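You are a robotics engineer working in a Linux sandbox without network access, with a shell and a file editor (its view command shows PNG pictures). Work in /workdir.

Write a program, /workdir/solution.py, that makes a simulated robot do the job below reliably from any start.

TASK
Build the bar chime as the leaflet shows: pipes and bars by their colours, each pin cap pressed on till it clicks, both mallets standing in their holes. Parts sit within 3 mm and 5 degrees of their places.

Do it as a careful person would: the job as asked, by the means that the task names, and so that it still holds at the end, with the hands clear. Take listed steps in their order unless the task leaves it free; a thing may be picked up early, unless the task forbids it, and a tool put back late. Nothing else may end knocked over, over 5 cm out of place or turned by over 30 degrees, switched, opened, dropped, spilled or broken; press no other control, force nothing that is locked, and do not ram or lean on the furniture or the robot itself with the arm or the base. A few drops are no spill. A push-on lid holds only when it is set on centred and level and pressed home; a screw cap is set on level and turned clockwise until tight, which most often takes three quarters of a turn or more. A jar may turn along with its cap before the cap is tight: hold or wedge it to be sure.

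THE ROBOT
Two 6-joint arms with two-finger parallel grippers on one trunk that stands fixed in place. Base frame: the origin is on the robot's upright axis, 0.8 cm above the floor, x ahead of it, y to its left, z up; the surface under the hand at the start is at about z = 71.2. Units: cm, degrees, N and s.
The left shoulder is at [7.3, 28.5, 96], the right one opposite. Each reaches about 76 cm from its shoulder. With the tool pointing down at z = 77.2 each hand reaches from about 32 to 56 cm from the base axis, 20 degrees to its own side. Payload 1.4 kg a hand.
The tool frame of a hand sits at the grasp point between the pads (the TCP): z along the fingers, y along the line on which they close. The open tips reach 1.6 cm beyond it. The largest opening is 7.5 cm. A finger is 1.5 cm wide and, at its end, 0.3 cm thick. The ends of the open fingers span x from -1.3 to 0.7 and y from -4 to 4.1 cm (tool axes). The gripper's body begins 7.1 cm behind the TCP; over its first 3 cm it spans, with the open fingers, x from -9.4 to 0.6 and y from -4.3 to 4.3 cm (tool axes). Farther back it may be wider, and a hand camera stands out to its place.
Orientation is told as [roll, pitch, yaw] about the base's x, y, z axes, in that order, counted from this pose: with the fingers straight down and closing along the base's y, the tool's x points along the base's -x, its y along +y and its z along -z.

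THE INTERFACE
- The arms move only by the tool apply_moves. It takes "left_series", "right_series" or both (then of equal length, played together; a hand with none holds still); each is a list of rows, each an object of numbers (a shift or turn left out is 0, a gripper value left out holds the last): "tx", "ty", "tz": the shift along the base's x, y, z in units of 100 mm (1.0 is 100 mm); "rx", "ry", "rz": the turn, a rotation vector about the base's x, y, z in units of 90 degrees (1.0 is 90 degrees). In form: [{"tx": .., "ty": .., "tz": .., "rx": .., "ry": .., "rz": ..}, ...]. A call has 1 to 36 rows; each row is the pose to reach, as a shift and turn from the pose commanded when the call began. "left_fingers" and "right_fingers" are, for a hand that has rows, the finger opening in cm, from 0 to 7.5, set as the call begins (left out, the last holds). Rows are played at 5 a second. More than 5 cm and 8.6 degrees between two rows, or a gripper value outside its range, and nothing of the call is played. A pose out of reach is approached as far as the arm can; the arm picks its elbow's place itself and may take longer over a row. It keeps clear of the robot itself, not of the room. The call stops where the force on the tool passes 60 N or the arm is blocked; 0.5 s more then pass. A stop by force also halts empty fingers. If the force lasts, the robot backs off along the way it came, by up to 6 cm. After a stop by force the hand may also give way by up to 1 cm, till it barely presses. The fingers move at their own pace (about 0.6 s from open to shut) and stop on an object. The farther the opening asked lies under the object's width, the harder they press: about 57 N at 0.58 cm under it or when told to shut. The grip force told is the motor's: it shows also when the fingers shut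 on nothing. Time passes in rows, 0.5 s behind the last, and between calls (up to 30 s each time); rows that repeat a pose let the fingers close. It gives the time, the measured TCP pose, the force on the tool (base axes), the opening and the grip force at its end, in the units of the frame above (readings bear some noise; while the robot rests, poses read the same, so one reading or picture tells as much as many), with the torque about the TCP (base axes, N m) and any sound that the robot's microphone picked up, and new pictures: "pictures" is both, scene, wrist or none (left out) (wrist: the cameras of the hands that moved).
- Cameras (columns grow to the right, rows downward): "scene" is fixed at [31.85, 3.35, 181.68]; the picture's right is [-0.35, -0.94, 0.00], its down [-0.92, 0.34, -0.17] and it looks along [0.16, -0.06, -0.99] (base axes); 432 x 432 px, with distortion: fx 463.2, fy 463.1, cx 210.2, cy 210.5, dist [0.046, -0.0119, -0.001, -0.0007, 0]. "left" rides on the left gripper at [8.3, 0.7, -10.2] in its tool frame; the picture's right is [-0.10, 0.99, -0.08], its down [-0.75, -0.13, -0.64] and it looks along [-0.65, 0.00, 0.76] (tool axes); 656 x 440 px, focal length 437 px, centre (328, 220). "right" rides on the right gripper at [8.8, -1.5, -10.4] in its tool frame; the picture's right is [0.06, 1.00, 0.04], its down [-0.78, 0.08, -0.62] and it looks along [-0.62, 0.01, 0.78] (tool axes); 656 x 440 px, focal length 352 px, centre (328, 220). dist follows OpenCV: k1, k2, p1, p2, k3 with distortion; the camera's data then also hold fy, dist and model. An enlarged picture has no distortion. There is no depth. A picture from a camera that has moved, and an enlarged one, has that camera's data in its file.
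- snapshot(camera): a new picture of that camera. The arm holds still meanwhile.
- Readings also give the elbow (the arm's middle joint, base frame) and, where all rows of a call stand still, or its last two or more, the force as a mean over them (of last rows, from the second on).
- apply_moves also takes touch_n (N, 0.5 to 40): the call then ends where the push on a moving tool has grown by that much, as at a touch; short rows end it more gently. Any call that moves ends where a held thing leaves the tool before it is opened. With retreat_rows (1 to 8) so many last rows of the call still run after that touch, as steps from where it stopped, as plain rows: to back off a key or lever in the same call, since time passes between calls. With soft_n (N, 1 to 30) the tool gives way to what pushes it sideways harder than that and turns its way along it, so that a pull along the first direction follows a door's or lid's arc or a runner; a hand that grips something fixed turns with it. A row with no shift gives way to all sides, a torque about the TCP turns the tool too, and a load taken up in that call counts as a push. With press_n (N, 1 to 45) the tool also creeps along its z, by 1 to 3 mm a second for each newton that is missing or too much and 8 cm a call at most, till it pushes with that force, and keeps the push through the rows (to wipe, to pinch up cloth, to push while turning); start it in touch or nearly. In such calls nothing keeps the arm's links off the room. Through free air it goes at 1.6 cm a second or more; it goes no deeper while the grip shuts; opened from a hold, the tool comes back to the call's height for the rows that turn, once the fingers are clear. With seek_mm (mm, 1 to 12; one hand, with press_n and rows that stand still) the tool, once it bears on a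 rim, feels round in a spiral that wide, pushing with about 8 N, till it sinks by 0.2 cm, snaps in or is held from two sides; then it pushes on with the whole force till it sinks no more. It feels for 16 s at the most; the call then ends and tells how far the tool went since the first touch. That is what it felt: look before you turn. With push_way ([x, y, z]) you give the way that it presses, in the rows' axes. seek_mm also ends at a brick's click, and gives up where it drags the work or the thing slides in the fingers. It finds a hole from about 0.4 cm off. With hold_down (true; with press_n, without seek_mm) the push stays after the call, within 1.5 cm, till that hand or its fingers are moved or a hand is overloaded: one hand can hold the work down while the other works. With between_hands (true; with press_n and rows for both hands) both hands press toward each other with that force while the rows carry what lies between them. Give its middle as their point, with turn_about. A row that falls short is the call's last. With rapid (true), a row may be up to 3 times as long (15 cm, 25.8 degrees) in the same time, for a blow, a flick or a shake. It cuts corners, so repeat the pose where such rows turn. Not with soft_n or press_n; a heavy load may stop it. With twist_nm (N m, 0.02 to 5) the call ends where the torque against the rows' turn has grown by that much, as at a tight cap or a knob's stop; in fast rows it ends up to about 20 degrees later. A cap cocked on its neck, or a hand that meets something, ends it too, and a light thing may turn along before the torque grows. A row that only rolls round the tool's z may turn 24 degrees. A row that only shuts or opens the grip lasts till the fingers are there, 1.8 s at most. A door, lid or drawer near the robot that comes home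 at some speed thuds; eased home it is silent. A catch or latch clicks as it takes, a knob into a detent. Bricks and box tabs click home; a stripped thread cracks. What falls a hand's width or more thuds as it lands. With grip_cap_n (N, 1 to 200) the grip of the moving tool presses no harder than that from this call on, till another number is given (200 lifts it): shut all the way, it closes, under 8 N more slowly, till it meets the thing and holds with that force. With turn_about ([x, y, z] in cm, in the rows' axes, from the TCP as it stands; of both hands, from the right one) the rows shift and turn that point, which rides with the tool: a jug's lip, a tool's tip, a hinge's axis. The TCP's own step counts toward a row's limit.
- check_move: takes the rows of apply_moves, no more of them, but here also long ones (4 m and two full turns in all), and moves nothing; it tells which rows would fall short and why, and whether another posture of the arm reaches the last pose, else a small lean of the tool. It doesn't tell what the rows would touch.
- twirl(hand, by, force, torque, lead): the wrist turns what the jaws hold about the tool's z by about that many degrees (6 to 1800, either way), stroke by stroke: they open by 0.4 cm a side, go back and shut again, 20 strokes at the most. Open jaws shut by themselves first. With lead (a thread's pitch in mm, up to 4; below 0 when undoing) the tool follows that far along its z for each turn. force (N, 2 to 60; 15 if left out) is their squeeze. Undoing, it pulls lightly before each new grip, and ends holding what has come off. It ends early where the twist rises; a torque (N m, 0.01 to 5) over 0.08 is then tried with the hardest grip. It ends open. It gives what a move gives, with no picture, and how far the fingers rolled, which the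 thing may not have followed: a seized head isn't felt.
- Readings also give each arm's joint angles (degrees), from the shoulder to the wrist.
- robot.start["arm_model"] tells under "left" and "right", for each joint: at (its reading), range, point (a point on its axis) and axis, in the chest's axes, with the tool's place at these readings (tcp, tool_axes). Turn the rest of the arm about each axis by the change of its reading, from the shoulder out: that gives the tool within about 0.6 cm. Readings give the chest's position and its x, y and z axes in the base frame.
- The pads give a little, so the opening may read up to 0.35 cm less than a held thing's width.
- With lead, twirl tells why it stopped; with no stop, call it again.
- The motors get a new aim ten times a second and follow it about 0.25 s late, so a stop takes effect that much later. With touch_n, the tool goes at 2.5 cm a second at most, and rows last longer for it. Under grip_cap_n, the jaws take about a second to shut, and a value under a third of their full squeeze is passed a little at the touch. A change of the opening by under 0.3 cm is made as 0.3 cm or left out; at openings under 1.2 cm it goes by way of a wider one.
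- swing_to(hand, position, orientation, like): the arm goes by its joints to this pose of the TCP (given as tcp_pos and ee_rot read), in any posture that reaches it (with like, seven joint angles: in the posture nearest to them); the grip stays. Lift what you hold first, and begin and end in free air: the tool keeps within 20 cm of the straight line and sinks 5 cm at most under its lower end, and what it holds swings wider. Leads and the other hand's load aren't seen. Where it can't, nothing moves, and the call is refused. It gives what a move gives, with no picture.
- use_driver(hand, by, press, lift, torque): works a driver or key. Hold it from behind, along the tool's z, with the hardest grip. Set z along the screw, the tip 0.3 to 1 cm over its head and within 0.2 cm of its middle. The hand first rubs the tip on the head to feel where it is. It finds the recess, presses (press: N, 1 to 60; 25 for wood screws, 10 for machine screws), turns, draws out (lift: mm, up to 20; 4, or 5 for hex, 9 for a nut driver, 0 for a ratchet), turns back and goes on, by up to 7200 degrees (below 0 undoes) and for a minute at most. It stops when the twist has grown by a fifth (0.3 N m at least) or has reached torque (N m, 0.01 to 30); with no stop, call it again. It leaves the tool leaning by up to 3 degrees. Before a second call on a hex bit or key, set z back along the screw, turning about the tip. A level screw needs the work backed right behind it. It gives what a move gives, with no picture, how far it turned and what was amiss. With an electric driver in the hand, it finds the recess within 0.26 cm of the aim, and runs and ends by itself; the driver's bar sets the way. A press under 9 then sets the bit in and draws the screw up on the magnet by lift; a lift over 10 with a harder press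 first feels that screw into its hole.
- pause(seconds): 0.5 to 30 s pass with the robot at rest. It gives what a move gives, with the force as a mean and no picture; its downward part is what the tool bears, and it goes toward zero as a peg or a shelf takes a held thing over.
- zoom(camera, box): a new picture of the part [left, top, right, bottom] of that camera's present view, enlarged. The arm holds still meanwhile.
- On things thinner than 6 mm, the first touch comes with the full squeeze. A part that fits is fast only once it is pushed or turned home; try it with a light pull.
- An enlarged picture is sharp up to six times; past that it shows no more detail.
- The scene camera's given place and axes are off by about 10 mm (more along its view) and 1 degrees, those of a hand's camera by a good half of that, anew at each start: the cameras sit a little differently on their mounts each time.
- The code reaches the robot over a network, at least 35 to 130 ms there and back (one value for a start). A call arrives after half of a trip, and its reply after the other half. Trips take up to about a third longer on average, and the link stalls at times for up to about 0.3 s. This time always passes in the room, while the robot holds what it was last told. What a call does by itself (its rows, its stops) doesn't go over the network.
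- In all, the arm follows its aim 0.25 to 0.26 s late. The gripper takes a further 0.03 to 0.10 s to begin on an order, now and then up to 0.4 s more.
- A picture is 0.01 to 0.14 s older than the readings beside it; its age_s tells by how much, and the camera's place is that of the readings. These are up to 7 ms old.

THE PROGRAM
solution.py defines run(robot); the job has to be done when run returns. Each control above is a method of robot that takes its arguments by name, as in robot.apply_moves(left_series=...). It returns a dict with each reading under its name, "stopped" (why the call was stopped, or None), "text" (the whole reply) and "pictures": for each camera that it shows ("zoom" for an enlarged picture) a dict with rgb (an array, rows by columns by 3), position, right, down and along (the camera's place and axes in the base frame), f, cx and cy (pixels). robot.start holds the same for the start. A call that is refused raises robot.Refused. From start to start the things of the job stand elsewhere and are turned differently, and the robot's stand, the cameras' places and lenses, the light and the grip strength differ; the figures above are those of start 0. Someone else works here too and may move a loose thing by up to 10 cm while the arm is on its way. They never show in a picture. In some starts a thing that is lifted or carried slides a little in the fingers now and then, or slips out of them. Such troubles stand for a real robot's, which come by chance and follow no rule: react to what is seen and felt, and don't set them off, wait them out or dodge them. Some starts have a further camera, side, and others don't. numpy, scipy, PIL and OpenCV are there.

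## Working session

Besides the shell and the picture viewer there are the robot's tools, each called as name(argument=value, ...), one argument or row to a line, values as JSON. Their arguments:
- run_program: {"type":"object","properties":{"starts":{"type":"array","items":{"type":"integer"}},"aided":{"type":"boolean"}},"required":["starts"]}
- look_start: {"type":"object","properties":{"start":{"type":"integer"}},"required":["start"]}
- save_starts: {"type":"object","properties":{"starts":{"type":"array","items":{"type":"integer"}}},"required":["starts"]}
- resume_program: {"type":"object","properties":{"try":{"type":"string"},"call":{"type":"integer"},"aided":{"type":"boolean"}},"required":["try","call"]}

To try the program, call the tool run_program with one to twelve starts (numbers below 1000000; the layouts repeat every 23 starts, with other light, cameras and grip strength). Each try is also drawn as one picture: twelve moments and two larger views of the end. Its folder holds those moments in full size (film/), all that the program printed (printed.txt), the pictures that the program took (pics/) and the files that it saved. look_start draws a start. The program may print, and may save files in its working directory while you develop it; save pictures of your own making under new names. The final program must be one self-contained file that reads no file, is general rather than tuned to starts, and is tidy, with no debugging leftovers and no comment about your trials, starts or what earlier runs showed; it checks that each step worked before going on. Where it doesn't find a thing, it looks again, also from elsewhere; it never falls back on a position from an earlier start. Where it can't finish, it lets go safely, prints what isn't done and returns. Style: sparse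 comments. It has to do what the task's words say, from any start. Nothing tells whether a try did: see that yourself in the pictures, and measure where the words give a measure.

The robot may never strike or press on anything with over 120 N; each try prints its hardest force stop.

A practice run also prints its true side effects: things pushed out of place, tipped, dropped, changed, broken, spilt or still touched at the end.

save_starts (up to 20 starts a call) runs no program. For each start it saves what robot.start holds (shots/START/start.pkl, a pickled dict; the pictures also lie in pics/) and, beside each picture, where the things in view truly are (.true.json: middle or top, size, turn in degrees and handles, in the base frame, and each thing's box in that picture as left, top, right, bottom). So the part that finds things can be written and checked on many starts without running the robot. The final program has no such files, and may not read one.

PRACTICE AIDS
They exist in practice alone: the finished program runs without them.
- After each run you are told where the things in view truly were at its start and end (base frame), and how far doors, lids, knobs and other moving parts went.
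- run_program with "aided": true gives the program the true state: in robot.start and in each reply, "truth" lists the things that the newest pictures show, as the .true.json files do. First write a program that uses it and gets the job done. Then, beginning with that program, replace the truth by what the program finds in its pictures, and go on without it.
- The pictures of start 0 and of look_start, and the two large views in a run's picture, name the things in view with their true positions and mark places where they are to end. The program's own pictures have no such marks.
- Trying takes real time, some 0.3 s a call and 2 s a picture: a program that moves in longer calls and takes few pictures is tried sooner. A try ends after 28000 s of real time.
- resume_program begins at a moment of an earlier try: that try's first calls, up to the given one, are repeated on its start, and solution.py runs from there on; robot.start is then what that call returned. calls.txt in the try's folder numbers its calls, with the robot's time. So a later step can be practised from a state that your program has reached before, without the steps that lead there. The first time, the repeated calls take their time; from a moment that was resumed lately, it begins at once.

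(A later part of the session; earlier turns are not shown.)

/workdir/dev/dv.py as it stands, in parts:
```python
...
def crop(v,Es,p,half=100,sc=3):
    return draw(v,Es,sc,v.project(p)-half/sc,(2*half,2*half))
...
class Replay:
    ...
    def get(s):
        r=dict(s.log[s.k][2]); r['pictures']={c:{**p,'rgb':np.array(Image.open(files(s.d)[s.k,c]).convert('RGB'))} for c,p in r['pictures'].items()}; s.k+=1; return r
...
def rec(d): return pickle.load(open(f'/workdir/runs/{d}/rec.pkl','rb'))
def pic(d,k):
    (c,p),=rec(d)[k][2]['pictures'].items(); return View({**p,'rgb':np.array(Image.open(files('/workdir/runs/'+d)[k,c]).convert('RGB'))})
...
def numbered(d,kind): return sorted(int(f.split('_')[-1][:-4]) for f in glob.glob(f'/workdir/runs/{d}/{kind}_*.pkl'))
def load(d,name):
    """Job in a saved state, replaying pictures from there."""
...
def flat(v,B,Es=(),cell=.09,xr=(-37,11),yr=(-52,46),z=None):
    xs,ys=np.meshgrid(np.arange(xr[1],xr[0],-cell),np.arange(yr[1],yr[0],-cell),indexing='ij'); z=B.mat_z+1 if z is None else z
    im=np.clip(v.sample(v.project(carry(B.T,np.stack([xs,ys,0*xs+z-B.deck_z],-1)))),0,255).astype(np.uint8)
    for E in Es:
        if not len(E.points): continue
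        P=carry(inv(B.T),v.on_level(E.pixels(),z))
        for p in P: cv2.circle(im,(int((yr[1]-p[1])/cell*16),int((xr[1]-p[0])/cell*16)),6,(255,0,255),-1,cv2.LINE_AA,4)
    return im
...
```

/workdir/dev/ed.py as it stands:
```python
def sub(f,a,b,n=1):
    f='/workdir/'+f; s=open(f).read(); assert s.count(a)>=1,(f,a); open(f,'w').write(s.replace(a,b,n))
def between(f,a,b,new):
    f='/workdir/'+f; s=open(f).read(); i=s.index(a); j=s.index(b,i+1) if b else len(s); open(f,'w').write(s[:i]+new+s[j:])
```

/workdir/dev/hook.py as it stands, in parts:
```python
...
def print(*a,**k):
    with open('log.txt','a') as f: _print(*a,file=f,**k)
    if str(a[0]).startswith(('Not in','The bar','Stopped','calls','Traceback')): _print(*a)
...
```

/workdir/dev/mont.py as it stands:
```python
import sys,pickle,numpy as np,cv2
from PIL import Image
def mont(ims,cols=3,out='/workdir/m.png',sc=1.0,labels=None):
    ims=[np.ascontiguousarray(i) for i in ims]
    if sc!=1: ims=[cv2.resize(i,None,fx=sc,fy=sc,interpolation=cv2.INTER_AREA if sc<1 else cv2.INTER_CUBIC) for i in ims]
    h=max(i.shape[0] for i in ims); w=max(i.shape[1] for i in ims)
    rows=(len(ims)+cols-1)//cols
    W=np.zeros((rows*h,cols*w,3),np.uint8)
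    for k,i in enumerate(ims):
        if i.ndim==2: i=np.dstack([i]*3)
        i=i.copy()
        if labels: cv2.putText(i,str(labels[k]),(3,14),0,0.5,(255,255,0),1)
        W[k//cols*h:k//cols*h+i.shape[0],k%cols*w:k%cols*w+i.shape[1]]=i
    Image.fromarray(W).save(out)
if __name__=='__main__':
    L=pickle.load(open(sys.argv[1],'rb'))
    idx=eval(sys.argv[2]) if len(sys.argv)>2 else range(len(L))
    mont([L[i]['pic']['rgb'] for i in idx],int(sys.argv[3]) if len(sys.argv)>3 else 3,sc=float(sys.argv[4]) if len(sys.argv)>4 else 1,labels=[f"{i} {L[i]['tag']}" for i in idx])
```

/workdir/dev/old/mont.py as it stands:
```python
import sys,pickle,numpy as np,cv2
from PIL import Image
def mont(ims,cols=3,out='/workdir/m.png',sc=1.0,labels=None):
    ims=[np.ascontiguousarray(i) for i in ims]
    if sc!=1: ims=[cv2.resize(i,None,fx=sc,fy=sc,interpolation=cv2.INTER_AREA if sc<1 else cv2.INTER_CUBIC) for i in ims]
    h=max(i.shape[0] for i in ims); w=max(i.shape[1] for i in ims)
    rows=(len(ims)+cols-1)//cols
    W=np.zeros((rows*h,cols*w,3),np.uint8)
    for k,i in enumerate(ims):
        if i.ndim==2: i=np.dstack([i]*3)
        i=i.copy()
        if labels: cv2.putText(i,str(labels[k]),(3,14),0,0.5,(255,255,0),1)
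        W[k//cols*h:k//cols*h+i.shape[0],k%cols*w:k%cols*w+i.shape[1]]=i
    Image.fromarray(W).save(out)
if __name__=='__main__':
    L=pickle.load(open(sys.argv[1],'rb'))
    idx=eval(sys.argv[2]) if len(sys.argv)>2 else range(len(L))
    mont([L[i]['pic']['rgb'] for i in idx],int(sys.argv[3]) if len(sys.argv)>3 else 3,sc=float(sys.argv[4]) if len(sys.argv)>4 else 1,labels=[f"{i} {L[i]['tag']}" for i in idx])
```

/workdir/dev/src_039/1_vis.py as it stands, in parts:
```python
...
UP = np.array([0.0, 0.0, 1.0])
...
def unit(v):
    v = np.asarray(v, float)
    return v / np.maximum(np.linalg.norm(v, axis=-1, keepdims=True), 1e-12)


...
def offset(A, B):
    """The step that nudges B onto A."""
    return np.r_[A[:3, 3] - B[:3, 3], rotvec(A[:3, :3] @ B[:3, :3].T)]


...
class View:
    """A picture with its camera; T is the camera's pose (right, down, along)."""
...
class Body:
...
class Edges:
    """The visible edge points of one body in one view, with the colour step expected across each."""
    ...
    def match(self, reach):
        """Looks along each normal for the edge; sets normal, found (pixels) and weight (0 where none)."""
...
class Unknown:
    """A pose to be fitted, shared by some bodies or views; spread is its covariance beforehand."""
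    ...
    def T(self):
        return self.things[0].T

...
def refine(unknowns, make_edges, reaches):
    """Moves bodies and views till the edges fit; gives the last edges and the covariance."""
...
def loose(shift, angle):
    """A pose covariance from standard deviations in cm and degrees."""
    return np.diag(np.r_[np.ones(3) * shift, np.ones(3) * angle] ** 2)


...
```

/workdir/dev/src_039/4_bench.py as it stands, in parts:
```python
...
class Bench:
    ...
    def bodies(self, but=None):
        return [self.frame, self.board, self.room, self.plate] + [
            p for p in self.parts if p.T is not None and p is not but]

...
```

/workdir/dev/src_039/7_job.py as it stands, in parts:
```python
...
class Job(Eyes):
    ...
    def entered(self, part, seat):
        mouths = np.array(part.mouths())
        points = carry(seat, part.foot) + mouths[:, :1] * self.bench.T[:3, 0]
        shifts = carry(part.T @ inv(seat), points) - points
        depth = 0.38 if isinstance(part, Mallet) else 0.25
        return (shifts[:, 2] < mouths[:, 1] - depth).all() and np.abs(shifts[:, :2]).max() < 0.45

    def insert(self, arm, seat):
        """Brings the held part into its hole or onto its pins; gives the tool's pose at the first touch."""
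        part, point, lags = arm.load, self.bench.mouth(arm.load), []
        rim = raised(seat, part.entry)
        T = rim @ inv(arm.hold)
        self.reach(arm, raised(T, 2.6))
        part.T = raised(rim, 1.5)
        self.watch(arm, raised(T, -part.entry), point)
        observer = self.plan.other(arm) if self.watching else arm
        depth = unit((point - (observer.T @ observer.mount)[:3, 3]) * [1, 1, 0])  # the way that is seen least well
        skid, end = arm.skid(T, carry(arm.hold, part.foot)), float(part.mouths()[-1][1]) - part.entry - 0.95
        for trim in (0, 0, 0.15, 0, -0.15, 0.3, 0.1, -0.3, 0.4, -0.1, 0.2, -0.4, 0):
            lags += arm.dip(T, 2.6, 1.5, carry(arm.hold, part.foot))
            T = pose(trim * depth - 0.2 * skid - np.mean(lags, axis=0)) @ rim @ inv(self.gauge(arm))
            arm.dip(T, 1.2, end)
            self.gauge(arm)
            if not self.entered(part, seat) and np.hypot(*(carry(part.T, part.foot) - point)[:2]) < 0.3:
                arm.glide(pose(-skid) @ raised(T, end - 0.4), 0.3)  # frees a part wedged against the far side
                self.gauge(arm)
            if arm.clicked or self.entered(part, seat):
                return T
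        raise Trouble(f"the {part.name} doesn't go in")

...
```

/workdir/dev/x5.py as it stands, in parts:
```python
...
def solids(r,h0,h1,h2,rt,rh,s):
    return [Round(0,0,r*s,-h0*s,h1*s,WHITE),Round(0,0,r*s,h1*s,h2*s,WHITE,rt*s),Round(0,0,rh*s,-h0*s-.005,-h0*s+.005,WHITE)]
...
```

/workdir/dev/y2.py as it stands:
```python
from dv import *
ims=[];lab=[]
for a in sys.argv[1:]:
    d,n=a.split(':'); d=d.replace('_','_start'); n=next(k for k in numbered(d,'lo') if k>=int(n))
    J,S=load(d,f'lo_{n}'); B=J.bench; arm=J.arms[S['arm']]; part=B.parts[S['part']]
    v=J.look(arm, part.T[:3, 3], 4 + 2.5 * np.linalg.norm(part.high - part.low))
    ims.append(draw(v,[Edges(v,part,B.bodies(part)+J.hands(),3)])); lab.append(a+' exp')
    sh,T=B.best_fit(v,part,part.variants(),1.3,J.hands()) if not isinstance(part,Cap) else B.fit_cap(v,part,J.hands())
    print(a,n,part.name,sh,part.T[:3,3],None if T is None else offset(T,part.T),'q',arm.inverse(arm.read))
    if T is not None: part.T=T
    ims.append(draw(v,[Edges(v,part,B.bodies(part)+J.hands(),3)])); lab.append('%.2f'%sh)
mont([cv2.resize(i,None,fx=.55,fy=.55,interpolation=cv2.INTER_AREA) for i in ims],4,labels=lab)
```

```bash
cd /workdir/dev && cat > w11.py <<'E'
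from dv import *
# head position seen by the scene camera: at the last sights vs. in the film's last frame
def head(v,B,m):
    refine([Unknown([v],loose(.3,.5))],lambda:[Edges(v,B.frame,B.bodies(),2)]+[Edges(v,b,B.bodies(),2) for b in B.bars],(4,3,2,2))
    ball=Body(m.solids[1:],B.T@m.seat); 
    refine([Unknown([ball],loose((1,1,.001),.01))],lambda:[Edges(v,ball,[],1)],(8,5,3,2,2))
    return offset(ball.T,B.T@m.seat)[:2]@B.T[:2,:2]
for d in sorted(glob.glob(f'/workdir/runs/{sys.argv[1]}_start*')):
    d=d.split('/')[-1]; out=[]
    for n in numbered(d,'si')[-2:][::-1]:
        J,S=load(d,f'si_{n}'); B=J.bench; m=B.parts[S['part']]
        if not isinstance(m,Mallet): continue
        k=next(k for k in range(n+1,n+5) if rec(d)[k][1].get('camera')=='scene'); v=pic(d,k); v.T=J.scene
        f=sorted(glob.glob(f'/workdir/runs/{d}/film/*.png'))[-1]; w=View({**J.robot.start['pictures']['scene'],'rgb':np.array(Image.open(f).convert('RGB'))}); w.T=J.scene
        out+=[head(v,B,m),head(w,B,m),'|']
    print(d,*out)
E
python w11.py 039
```

```text
039_start102 [-0.09  0.1 ] [0. 0.] | [0.01 0.02] [ 0.09 -0.21] |
039_start103 [-0.07  0.09] [0. 0.] | [ 0.13 -0.13] [ 0.59 -1.25] |
039_start94 [-0.03  0.11] [-1.05  1.34] | [ 0.02 -0.09] [0. 0.] |
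039_start95 [-0.09  0.  ] [ 0.17 -0.95] | [-0.06 -0.09] [-0.13 -1.08] |
039_start96 [-0.01 -0.03] [0. 0.] | [ 0.09 -0.25] [ 0.04 -1.15] |
039_start97 [-0.18  0.12] [0. 0.] | [-0.06 -0.1 ] [ 1.87 -0.46] |
039_start98 [ 0.02 -0.05] [-0.79  0.15] | [0.28 0.07] [0.52 0.53] |
039_start99 [-0.07  0.03] [0. 0.] | [-0.13 -0.31] [-0.09 -1.85] |
```

```bash
cd /workdir/dev && python -c "
from PIL import Image; print(Image.open('/workdir/runs/039_start98/film/11_1472s.png').size, Image.open('/workdir/runs/039_start98/pics/000_scene.png').size)"; sed -i "s/np.array(Image.open(f).convert('RGB'))/np.array(Image.open(f).convert('RGB').resize(J.robot.start['pictures']['scene']['rgb'].shape[1::-1],Image.BICUBIC))/; s/^    refine(\[Unknown(\[v\]/    aim_roughly(v,B.frame,B.bodies(),12); refine([Unknown([v]/" w11.py; python - <<'E'
from dv import *
d='039_start98'; J,S=load(d,'si_%d'%numbered(d,'si')[-2]); B=J.bench
f=sorted(glob.glob(f'/workdir/runs/{d}/film/*.png'))[-1]; im=np.array(Image.open(f).convert('RGB')); p=J.robot.start['pictures']['scene']; print(im.shape,p['rgb'].shape,p['f'],p.get('dist'))
f0=np.array(Image.open(sorted(glob.glob(f'/workdir/runs/{d}/film/*.png'))[0]).convert('RGB'))
mont([im,f0,p['rgb']],3)
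E
```

```text
(640, 400) (432, 432)
(400, 640, 3) (432, 432, 3) 439.2 [ 0.04 -0.    0.   -0.    0.  ]
```

View /workdir/m.png

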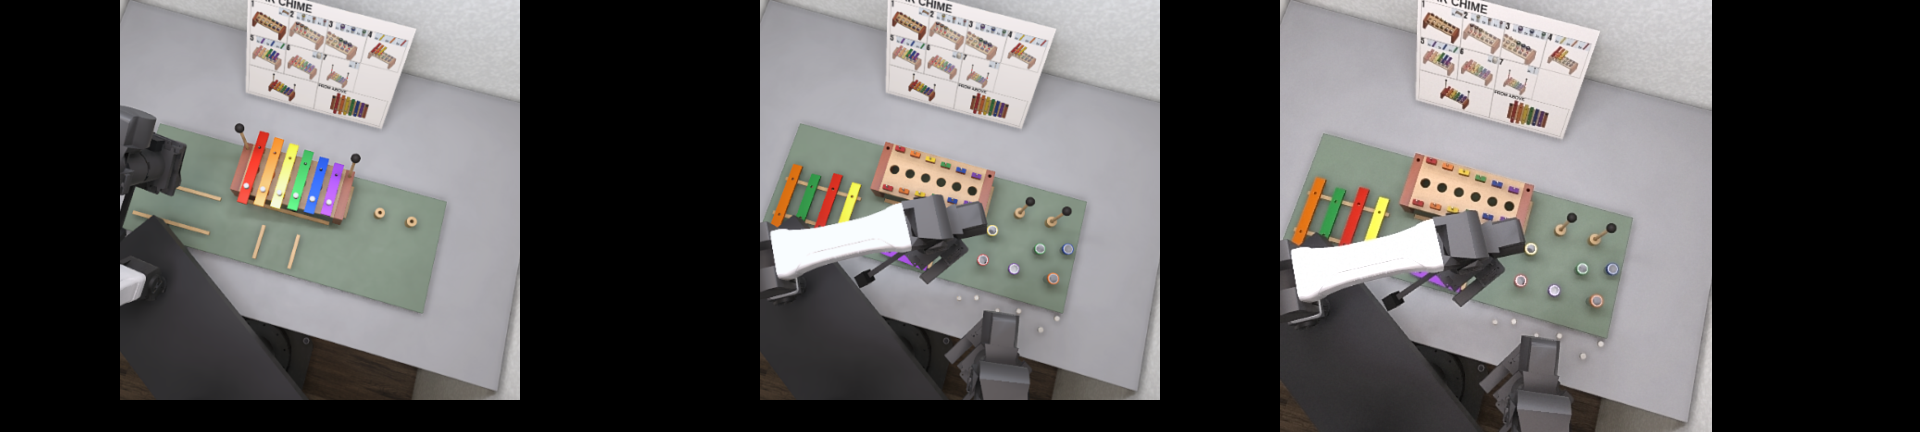

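```bash
cd /workdir/dev && python - <<'E'
from ed import *
sub('dev/w11.py',"Image.open(f).convert('RGB').resize(J.robot.start['pictures']['scene']['rgb'].shape[1::-1],Image.BICUBIC)","unpad(Image.open(f).convert('RGB'),J.robot.start['pictures']['scene']['rgb'].shape[1::-1])")
sub('dev/w11.py',"for d in sorted","""def unpad(im,size):
    k=min(640/size[0],400/size[1]); w,h=round(size[0]*k),round(size[1]*k); x,y=(640-w)//2,(400-h)//2
    return im.crop((x,y,x+w,y+h)).resize(size,Image.BICUBIC)
for d in sorted""")
E
python w11.py 039; python w11.py 037;  python w11.py 035
```

```text
039_start102 [-0.09  0.1 ] [-0.08  0.09] | [0.01 0.02] [0.03 0.02] |
039_start103 [-0.07  0.09] [-0.06  0.08] | [ 0.13 -0.13] [ 0.12 -0.09] |
039_start94 [-0.03  0.11] [-0.45 -0.05] | [ 0.02 -0.09] [-1.35  0.03] |
039_start95 [-0.09  0.  ] [-0.08  0.83] | [-0.06 -0.09] [-0.12 -0.14] |
039_start96 [-0.01 -0.03] [-0.31  0.2 ] | [ 0.09 -0.25] [-1.15  0.6 ] |
039_start97 [-0.18  0.12] [-0.15  0.12] | [-0.06 -0.1 ] [-0.08 -0.11] |
039_start98 [ 0.02 -0.05] [0. 0.] | [0.28 0.07] [0. 0.] |
039_start99 [-0.07  0.03] [-0.04 -0.02] | [-0.13 -0.31] [-0.07 -0.23] |
037_start71 [-0.06  0.02] [ 1.08 -2.05] | [-0.01 -0.15] [ 0.27 -0.32] |
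037_start73 [-0.12  0.05] [-1.31  0.04] | [-0.46  0.12] [-1.72  0.15] |
037_start74 [-0.1   0.11] [-0.08  0.1 ] | [-0.04  0.02] [-0.08  0.05] |
037_start76 [-0.06 -0.06] [-0.03 -0.05] | [-0.05  0.  ] [-0.08 -0.  ] |
037_start77 [-0.01  0.03] [-0.19 -0.66] | [-0.05 -0.1 ] [-0.25  0.04] |
037_start80 [-0.06 -0.07] [-0.06 -0.08] | [-0.06  0.04] [-0.06  0.05] |
037_start92
037_start93 [-0.05  0.06] [-0.1   0.07] | [0.03 0.07] [0.01 0.06] |
035_start46 [ 0.01 -0.19] [0. 0.] | [ 0.44 -0.26] [0. 0.] |
035_start48 [-0.04  0.13] [-0.03  0.18] | [-0.32  0.34] [-0.03  0.18] |
035_start50 [-0.03 -0.06] [0. 0.] | [-0.12  0.18] [0. 0.] |
035_start51 [-0.47  0.07] [0.28 0.97] | [-0.44 -0.02] [0.28 0.97] |
035_start53 [-0.09  0.03] [0. 0.] | [ 0.08 -0.95] [0. 0.] |
035_start54 [0.03 0.06] [-1.29  2.11] | [-0.19  0.52] [-1.29  2.11] |
035_start55 [0.08 0.09] [0.09 0.08] | [ 0.04 -0.2 ] [0.09 0.08] |
035_start57 [-0.12  0.03] [-0.05  0.08] | [ 0.57 -0.  ] [-0.05  0.08] |
```

```bash
cd /workdir/dev && python - <<'E'
from dv import *
d='039_start98'; ims=[]
J,S=load(d,'si_%d'%numbered(d,'si')[-1]); B=J.bench
f=sorted(glob.glob(f'/workdir/runs/{d}/film/*.png'))[-1]; p=J.robot.start['pictures']['scene']
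v=View({**p,'rgb':np.array(Image.open(f).convert('RGB').crop((120,0,520,400)).resize((432,432),Image.BICUBIC))}); v.T=J.scene
k=4; v.rgb=cv2.resize(v.rgb,None,fx=k,fy=k,interpolation=cv2.INTER_CUBIC).clip(0,255); v.f*=k; v.centre=(v.centre+.5)*k-.5; v.size=v.size*k
Es,_=refine([Unknown([v],loose(.1,.2))],lambda:[Edges(v,b,B.bodies(),3) for b in B.bars+[B.frame]],(6,4,3,2))
for m in B.mallets:
    ball=Body(m.solids[1:],B.T@m.seat); E,_=refine([Unknown([ball],loose((1,1,.001),.01))],lambda:[Edges(v,ball,[],1)],(8,5,3,2,2))
    print(offset(ball.T,B.T@m.seat)[:2]@B.T[:2,:2]); ims.append(crop(v,Es+E,ball.T[:3,3]-UP*8,200,1.5))
mont(ims,2)
E
```

```text
[-0.01 -0.05]
[0.33 0.1 ]
```

View /workdir/m.png

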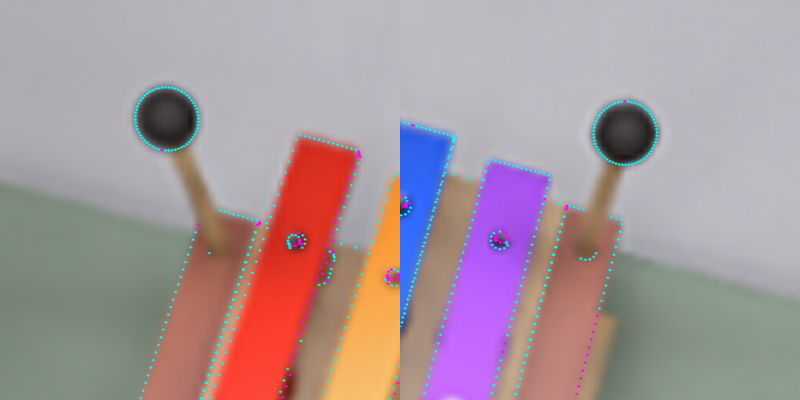

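```bash
cd /workdir/dev && cat > k4.py <<'E'
from dv import *
arr=lambda s:np.array([float(x) for x in s.split()]); N=[];pairs=[];rel=[]
for f in sorted(glob.glob(f'/workdir/runs/{sys.argv[1]}_start*/log.txt')):
    d=f.split('/')[-2]; seqs=[]; cur=None; sis=numbered(d,'si')
    for l in open(f):
        m=re.match(r'(\d+) (\w+)',l)
        if m:
            cur=[' '.join(l.split()[:4])] if m[2]=='mallet' else None
            if cur: seqs.append(cur)
        m=re.match(r'   sight (\d+).*?\[(.*?)\] foot \[(.*?)\] lean \[(.*?)\] dhold (.)',l)
        if m and cur:
            if m[5]=='[': last=int(m[1])
            elif int(m[1])-last in (9,10): last=int(m[1]); cur.append((last,arr(m[4])))
    for s in seqs:
        if len(s)<2: continue
        S=pickle.load(open(f'/workdir/runs/{d}/si_{max(k for k in sis if k<s[1][0])}.pkl','rb')); R=S['reads'][S['arm']][0]; y=unit(R[:2,1])@[1,1j]
        z=[(v@[1,1j])/(y*-1j) for _,v in s[1:]]; N.append((len(z),int(s[0].split()[3][1:-1]))); falls=[w for w in z if abs(w)>1.3]; rel+=falls
        pairs+=[(a/abs(a)*np.conj(b)/abs(b)).real for a,b in zip(falls,falls[1:])]
        if len(z)>3: print(d[:3],d[9:],s[0],' '.join('%.1f@%d'%(abs(w),np.degrees(np.angle(w))) for w in z))
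print(np.bincount([n for n,_ in N]),np.mean(pairs),len(pairs),np.histogram(np.degrees(np.angle(rel)),np.arange(-180,181,45))[0])
for t in (40,50,60,70,80,90): print(t,[n for n,k in N if k==t])
E
python k4.py '03[25679]'
```

```text
032 29 645 mallet left (40, 1.9@53 2.4@171 3.3@10 0.6@-111
032 31 547 mallet left (60, 1.6@-177 3.1@-1 3.2@-10 1.5@170
035 46 492 mallet left (70, 2.9@-2 3.1@-9 4.0@-27 3.9@-28 0.2@157
035 50 564 mallet left (60, 2.4@-17 4.9@-30 1.7@-154 1.4@-157
035 50 631 mallet right (50, 2.2@155 1.5@2 3.1@165 0.9@-10
035 53 608 mallet left (40, 3.8@5 3.6@4 2.8@168 0.5@-33
037 80 872 mallet left (50, 3.5@1 1.7@170 2.5@163 3.1@22 3.9@1 1.1@173 3.8@1 0.1@105
037 93 829 mallet left (80, 2.3@18 1.6@-164 3.8@15 3.4@10 2.3@-79 2.5@-26 1.4@-23 0.2@105
039 103 502 mallet left (50, 4.4@-13 4.3@-14 4.2@-15 4.2@-15 4.2@-15 0.2@0
039 95 553 mallet right (60, 0.9@178 3.2@-21 4.2@8 2.4@80 0.4@-90
039 96 589 mallet left (60, 3.9@148 3.3@105 3.3@135 0.4@-43
039 97 605 mallet right (50, 3.1@174 2.4@100 1.8@131 2.8@86 1.1@68
039 98 560 mallet left (40, 3.8@-26 3.1@-53 2.0@-52 3.8@152 2.7@-98 1.5@-88 4.0@-45 3.6@-105 2.0@-144 2.8@-101 5.8@-4 4.2@148 0.5@-10
039 99 688 mallet left (50, 1.4@-165 2.4@-80 4.5@-10 2.9@-59 4.0@-18 4.5@-10 0.7@-63
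[ 0 24 15  7  6  3  1  1  2  0  0  0  0  1] 0.272777201931302 61 [10  3  7 32 17  6  3 20]
40 [4, 4, 1, 1, 13, 2]
50 [1, 1, 1, 3, 2, 1, 4, 2, 3, 3, 1, 1, 2, 1, 3, 2, 1, 2, 3, 8, 1, 3, 1, 6, 2, 1, 2, 5, 1, 1, 7]
60 [4, 1, 2, 2, 4, 1, 3, 1, 2, 2, 1, 2, 1, 1, 2, 5, 4]
70 [5, 1, 2, 1]
80 [8]
90 [1]
```

```bash
cd /workdir/dev && cat > k5.py <<'E'
from dv import *
arr=lambda s:np.array([float(x) for x in s.split()]); D=[]
for f in sorted(glob.glob(f'/workdir/runs/{sys.argv[1]}_start*/log.txt')):
    d=f.split('/')[-2]; cur=None; sis=numbered(d,'si')
    for l in open(f):
        m=re.match(r'(\d+) (\w+) (\w+)',l)
        if m: cur=m[3] if m[2]=='mallet' else None
        m=re.match(r'   sight (\d+).*?\[(.*?)\] foot \[(.*?)\] lean \[(.*?)\] dhold (.)',l)
        if m and cur:
            n=int(m[1]); head=(arr(m[3])[:2]+16.1*np.radians(arr(m[4])))@[1,1j]
            pos=lambda k:np.array(rec(d)[k][2][cur+'_tcp_pos'][:2])@[1,1j]
            if m[5]=='[': last,prev,first=n,head,True
            elif n-last in (9,10):
                S=pickle.load(open(f'/workdir/runs/{d}/si_{max(k for k in sis if k<n)}.pkl','rb')); R=S['reads'][S['arm']][0]; x=(unit(R[:2,1])@[1,1j])*-1j
                # n-3 wide open, n-4 first opening, n-5 push, n-6 hard grip, n-7 shake, n-8 light grip
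                at=[((prev+pos(n-k)-pos(n-8))/x).real for k in (7,5,4)]; D.append((first,(prev/x).real,*at,(head/x).real,(head/x).imag)); last,prev,first=n,head,False
                if d[:3]+d[9:] in sys.argv[2:]: print(d,n,np.array(D[-1]))
D=np.array(D); ok=np.hypot(D[:,5],D[:,6])<.32
for nm,s in (('first',D[:,0]==1),('later',D[:,0]==0)):
    print(nm,s.sum(),ok[s].mean(),'mean',D[s,2:5].mean(0),'sd',D[s,2:5].std(0),'corr',np.corrcoef(D[s,3],D[s,5])[0,1],np.corrcoef(D[s,1],D[s,3])[0,1])
for a,b in zip((-1,-.2,-.1,0,.1,.2),(-.2,-.1,0,.1,.2,1)):
    s=(D[:,3]>=a)&(D[:,3]<b); print(a,b,s.sum(),ok[s].mean().round(2),D[s,5].mean().round(2))
E
python k5.py '03[25679]' 039103 03546 03999
```

```text
035_start46 524 [ 1.   -0.05  0.08  0.11 -0.1   0.77 -0.05]
035_start46 534 [ 0.    0.77  0.13  0.12 -0.4   0.76 -0.11]
035_start46 544 [ 0.    0.76  0.1   0.07 -0.13  0.91 -0.48]
035_start46 554 [ 0.    0.91  0.12  0.11 -0.1   0.88 -0.47]
035_start46 564 [ 0.    0.88  0.03 -0.02 -0.18 -0.08  0.07]
035_start46 601 [ 1.   -0.02 -0.05 -0.15 -0.37 -0.45  0.13]
035_start46 611 [ 0.   -0.45  0.05  0.01 -0.17  0.08 -0.19]
039_start103 534 [ 1.   -0.14 -0.01  0.02 -0.25  1.11 -0.24]
039_start103 544 [ 0.    1.11  0.17  0.17 -0.11  1.09 -0.25]
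039_start103 554 [ 0.    1.09  0.19  0.21 -0.02  1.06 -0.26]
039_start103 564 [ 0.    1.06  0.18  0.11 -0.1   1.07 -0.25]
039_start103 574 [ 0.    1.07  0.12  0.07 -0.01  1.05 -0.25]
039_start103 584 [ 0.    1.05  0.13  0.12 -0.09  0.04  0.08]
039_start103 701 [ 1.   -0.03  0.04  0.04  0.05  0.14 -0.04]
039_start99 671 [ 1.   -0.11  0.05  0.01 -0.15 -0.46  0.14]
039_start99 681 [ 0.   -0.46 -0.17 -0.18 -0.33 -0.09 -0.06]
039_start99 725 [ 1.   -0.13 -0.13 -0.16 -0.23 -0.38 -0.07]
039_start99 735 [ 0.   -0.38 -0.05 -0.11 -0.24  0.06 -0.73]
039_start99 745 [ 0.    0.06  0.07  0.02 -0.31  1.15 -0.21]
039_start99 755 [ 0.    1.15  0.13  0.09 -0.13  0.37 -0.61]
039_start99 765 [ 0.    0.37  0.08 -0.   -0.04  1.   -0.31]
039_start99 775 [ 0.    1.    0.11  0.17 -0.08  1.14 -0.21]
039_start99 785 [ 0.    1.14  0.1   0.07 -0.23  0.03 -0.13]
first 60 0.38333333333333336 mean [ 0.03  0.   -0.14] sd [0.1  0.1  0.13] corr 0.08665505565254793 0.30737621801456694
later 96 0.34375 mean [ 0.07  0.03 -0.15] sd [0.13 0.14 0.16] corr -0.04655011810321515 0.744846562823118
-1 -0.2 3 0.67 -0.21
-0.2 -0.1 25 0.4 0.15
-0.1 0 45 0.33 0.1
0 0.1 44 0.41 0.3
0.1 0.2 30 0.3 0.32
0.2 1 9 0.22 0.01
```

```bash
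cd /workdir && python - <<'E'
import sys; sys.path.insert(0,'dev')
from ed import *
sub('src/7_job.py','depth = 0.38 if','depth = 0.62 if')
sub('src/7_job.py','- point)[:2]) < 0.3:','- point)[:2]) < 0.33:')
E
awk '/^213 red/{f=1} f' runs/039_start94/log.txt | grep -v "kept" | cut -c1-200 | head -32; echo; awk '/^375 pin/{f=1} f' runs/039_start97/log.txt | grep -v "kept" | cut -c1-200 | head -7; grep "SURVEY 343" runs/039_start97/log.txt; echo;  awk '/^432 pin/{f=1} f' runs/039_start99/log.txt | grep -v "kept" | cut -c1-200 | head -7; grep "SURVEY 369" runs/039_start99/log.txt; cd dev; cat ../src/*.py > lib.py; python y2.py 039_94:232 039_97:375 039_99:432 039_94:244
```

```text
213 red bar left (25, -2, 1.1)  382.6
   dip (2.4, -0.15) [-0.05  0.05  0.03] [0.11 0.04 0.27]
   moved [-0.01 -0.01  0.03] width -0.07 hold [0.11 0.   0.06 0.   0.28 0.  ]
EVENT 221 ['stopped in row 6 (left hand): the held thing left the tool; the commanded pose is now the measured one']
Looking again: left arm: stopped in row 6 (left hand): the held thing left the tool; the commanded pose is now the measured one.
SURVEY 232 redb -8,23,-6.5; orab -13,36,-6.5; yelb -13,20,-6.5; greb -13,31,-6.5; blub -15,-1,-6.5; purb -19,2,-6.5; pinc -16,-30,-6.8; pinc -19,-28,-6.8; pinc -20,-11,-6.8; pinc -27,-41,-8.2; pinc -2
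232 red bar left (32, 2, 1.1)  417.4
Looking again: the red bar is not where it was.
SURVEY 244 redb -1,25,-6.5; orab -13,36,-6.5; yelb -13,20,-6.5; greb -13,31,-6.5; blub -15,-1,-6.5; purb -19,2,-6.5; pinc -16,-30,-6.8; pinc -19,-28,-6.8; pinc -20,-11,-6.8; pinc -27,-41,-8.2; pinc -2
244 red bar left (18, -3.5, 1.1)  434.5
   dip (2.4, -0.15) [-0.12 -0.   -0.14] [ 0.07 -0.01  0.32]
   moved [ 0.01  0.17 -0.49] width -0.06 hold [0.15 0.   0.1  0.   0.42 0.  ]
EVENT 252 ['stopped in row 5 (left hand): the held thing left the tool; the commanded pose is now the measured one']
Looking again: left arm: stopped in row 5 (left hand): the held thing left the tool; the commanded pose is now the measured one.
SURVEY 263 redb -2,23,-6.5; orab -13,36,-6.5; yelb -13,20,-6.5; greb -13,31,-6.5; blub -15,-1,-6.5; purb -19,2,-6.5; pinc -19,-28,-6.8; pinc -16,-30,-6.8; pinc -20,-11,-6.8; pinc -27,-41,-8.2; pinc -2
263 red bar left (39, 2, 1.1)  465.5
   dip (2.4, -0.15) [-0.02  0.05 -0.13] [ 0.06 -0.02  0.41]
   moved [-0.06  0.15 -0.44] width -0.07 hold [ 0.27  0.    0.11  0.    0.44 -0.  ]
   dip (2.6, 1.5) [-0.4   0.12 -0.77] [-0.42  0.   -0.3 ]
   sight 276  [0.98, 0.97, 0.91, 0.88] foot [-0.34 -0.05  1.28] lean [0.7 0.3] dhold [-0.   0.   0.   0.4 -0.1 -0.2] lag [-0.42 -0.   -0.28]
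   dip (1.2, np.float64(-1.5356793881891837)) [-0.44  0.17 -0.68] [-0.26  0.08 -0.18]
   sight 280  [0.98, 0.95, 0.88, 0.84] foot [-0.04 -0.06 -1.12] lean [ 0.9 -0. ] dhold [-0.   0.   0.   0.  -0.  -0.1] lag [-0.29  0.08 -0.15]
   sight 285  [0.84, 0.99, 0.9, 0.88] foot [-0.09 -0.03 -1.77] lean [ 0.1 -0.1] dhold  lag [ 0.04  0.04 -0.26]
285 orange bar left (25, -2, 1.1)  513.7
   dip (2.4, -0.15) [-0.06 -0.08 -0.02] [ 0.07 -0.04  0.25]
   moved [-0.08  0.18  0.05] width -0.06 hold [ 0.13  0.    0.04  0.    0.15 -0.  ]
   dip (2.6, 1.5) [-0.35  0.16 -0.57] [-0.35  0.12 -0.38]
   sight 298  [0.99, 0.96, 0.89, 0.89] foot [-0.24 -0.05  1.21] lean [ 1.  -0.3] dhold [-0.1 -0.   0.1  0.2  0.   0.4] lag [-0.36  0.11 -0.36]
   dip (1.2, np.float64(-1.5356793881891837)) [-0.41  0.14 -0.66] [-0.29  0.12 -0.2 ]
   sight 302  [0.98, 0.91, 0.88, 0.86] foot [-0.09  0.02 -1.34] lean [ 0.8 -0.4] dhold [ 0.   0.   0.  -0.1  0.   0. ] lag [-0.3   0.13 -0.22]
   sight 307  [0.98, 0.92, 0.86, 0.88] foot [-0.1  -0.03 -1.77] lean [ 0.  -0.3] dhold  lag [-0.11 -0.02 -0.33]
307 yellow bar left (32, -2, 1.1)  551.7

375 pin cap left (25, 0, 1.15)  709.7
   dip (2.4, -0.15) [-0.09  0.11 -0.12] [-0.03 -0.05  0.42]
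Looking again: the pin cap is not in the fingers.
SURVEY 392 pinc -14,-23,-7.2; pinc -21,-23,-7.2; pinc -21,-41,-7.2; pinc -22,-38,-7.2; pinc -27,-29,-8.6; malm -1,-25,8.7; malm -1,-34,8.7
392 pin cap right (39, 0, 1.15)  736.8
   dip (2.4, -0.15) [-0.09 -0.04 -0.12] [0.09 0.07 0.13]
   moved [-0.12  0.01 -0.02] width -0.1 hold [ 0.17  0.   -0.08  0.    0.34  0.  ]
SURVEY 343 pinc -19,-19,-7.2; pinc -21,-23,-7.2; pinc -23,-16,-7.2; pinc -22,-38,-7.2; pinc -21,-41,-7.2; pinc -27,-29,-8.6; malm -1,-25,8.7; malm -1,-34,8.7

432 pin cap left (0, 0, 1.15)  795.1
   dip (2.4, -0.15) [-0.17  0.08 -0.11] [-0.02 -0.15  0.17]
Looking again: the pin cap is not in the fingers.
SURVEY 456 pinc -23,-34,-7.2; pinc -26,-38,-8.6; pinc -26,-13,-8.6; pinc -25,-42,-8.6; malm -1,-25,8.7; malm -1,-34,8.7
456 pin cap left (10, 0, 1.15)  821.2
   dip (2.4, -0.15) [-0.08  0.02 -0.03] [-0.01 -0.09  0.18]
   moved [-0.03 -0.43  0.34] width -0.09 hold [ 0.02  0.   -0.04  0.    0.02  0.  ]
SURVEY 369 pinc -22,-18,-7.2; pinc -23,-34,-7.2; pinc -26,-38,-8.6; pinc -25,-42,-8.6; pinc -26,-19,-8.6; pinc -28,-23,-8.6; malm -1,-25,8.7; malm -1,-34,8.7
039_94:232 234 red bar 0.28869286287089013 [52.89 27.22 74.99] [ 0.58  1.32  0.3  -1.62 -4.68 -1.75] q [  3.47  39.59  99.11   8.4   85.76 -11.43]
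039_97:375 377 pin cap 1.2081591675185501 [ 39.58 -16.2   74.69] [-0.09 -0.21  0.18  0.2   0.4  -0.  ] q [54.45 63.77 50.52 37.58 89.31 -8.43]
039_99:432 435 pin cap 1.2414679402751916 [28.61 -0.32 72.42] [-0.13 -0.27  0.46 -0.3   0.67 -0.  ] q [52.77 45.53 90.14 42.82 88.87 -4.83]
039_94:244 246 red bar 1.0 [59.78 28.44 74.97] [ 0.01  0.17 -0.49  0.4   3.56  1.61] q [  1.11  53.2   69.54  38.36  86.73 -19.  ]
```

View /workdir/m.png

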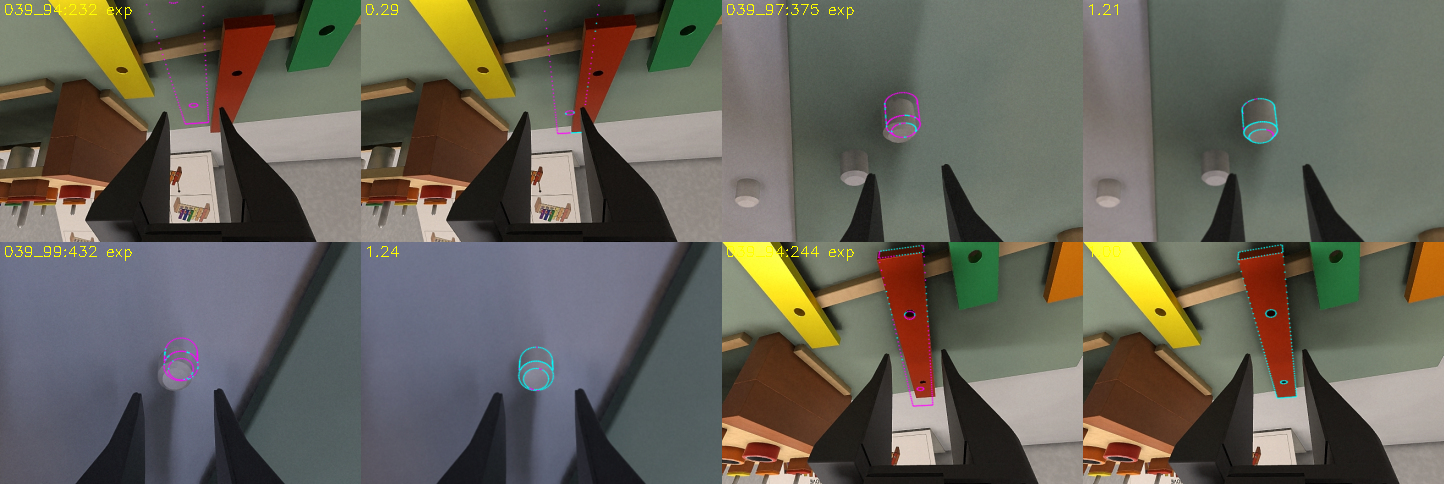

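```bash
cd /workdir/dev && python - <<'E'
from dv import *
ims=[];lab=[];seen=set()
ref=None
for d in sorted(glob.glob('/workdir/runs/03[25679]_start*')):
    d=d.split('/')[-1]; n=numbered(d,'st')[0]; J,S=load(d,f'st_{n}'); B=J.bench
    k=next(k for k,l in enumerate(rec(d)) if l[0]=='snapshot' and l[1]['camera']=='scene'); v=pic(d,k); v.T=J.scene
    im=flat(v,B,(),.3,(22,62),(-27,27),z=B.mat_z); ims.append(im); lab.append(d[9:])
mont(ims,8,labels=lab)
E
```

```text
(no output)
```

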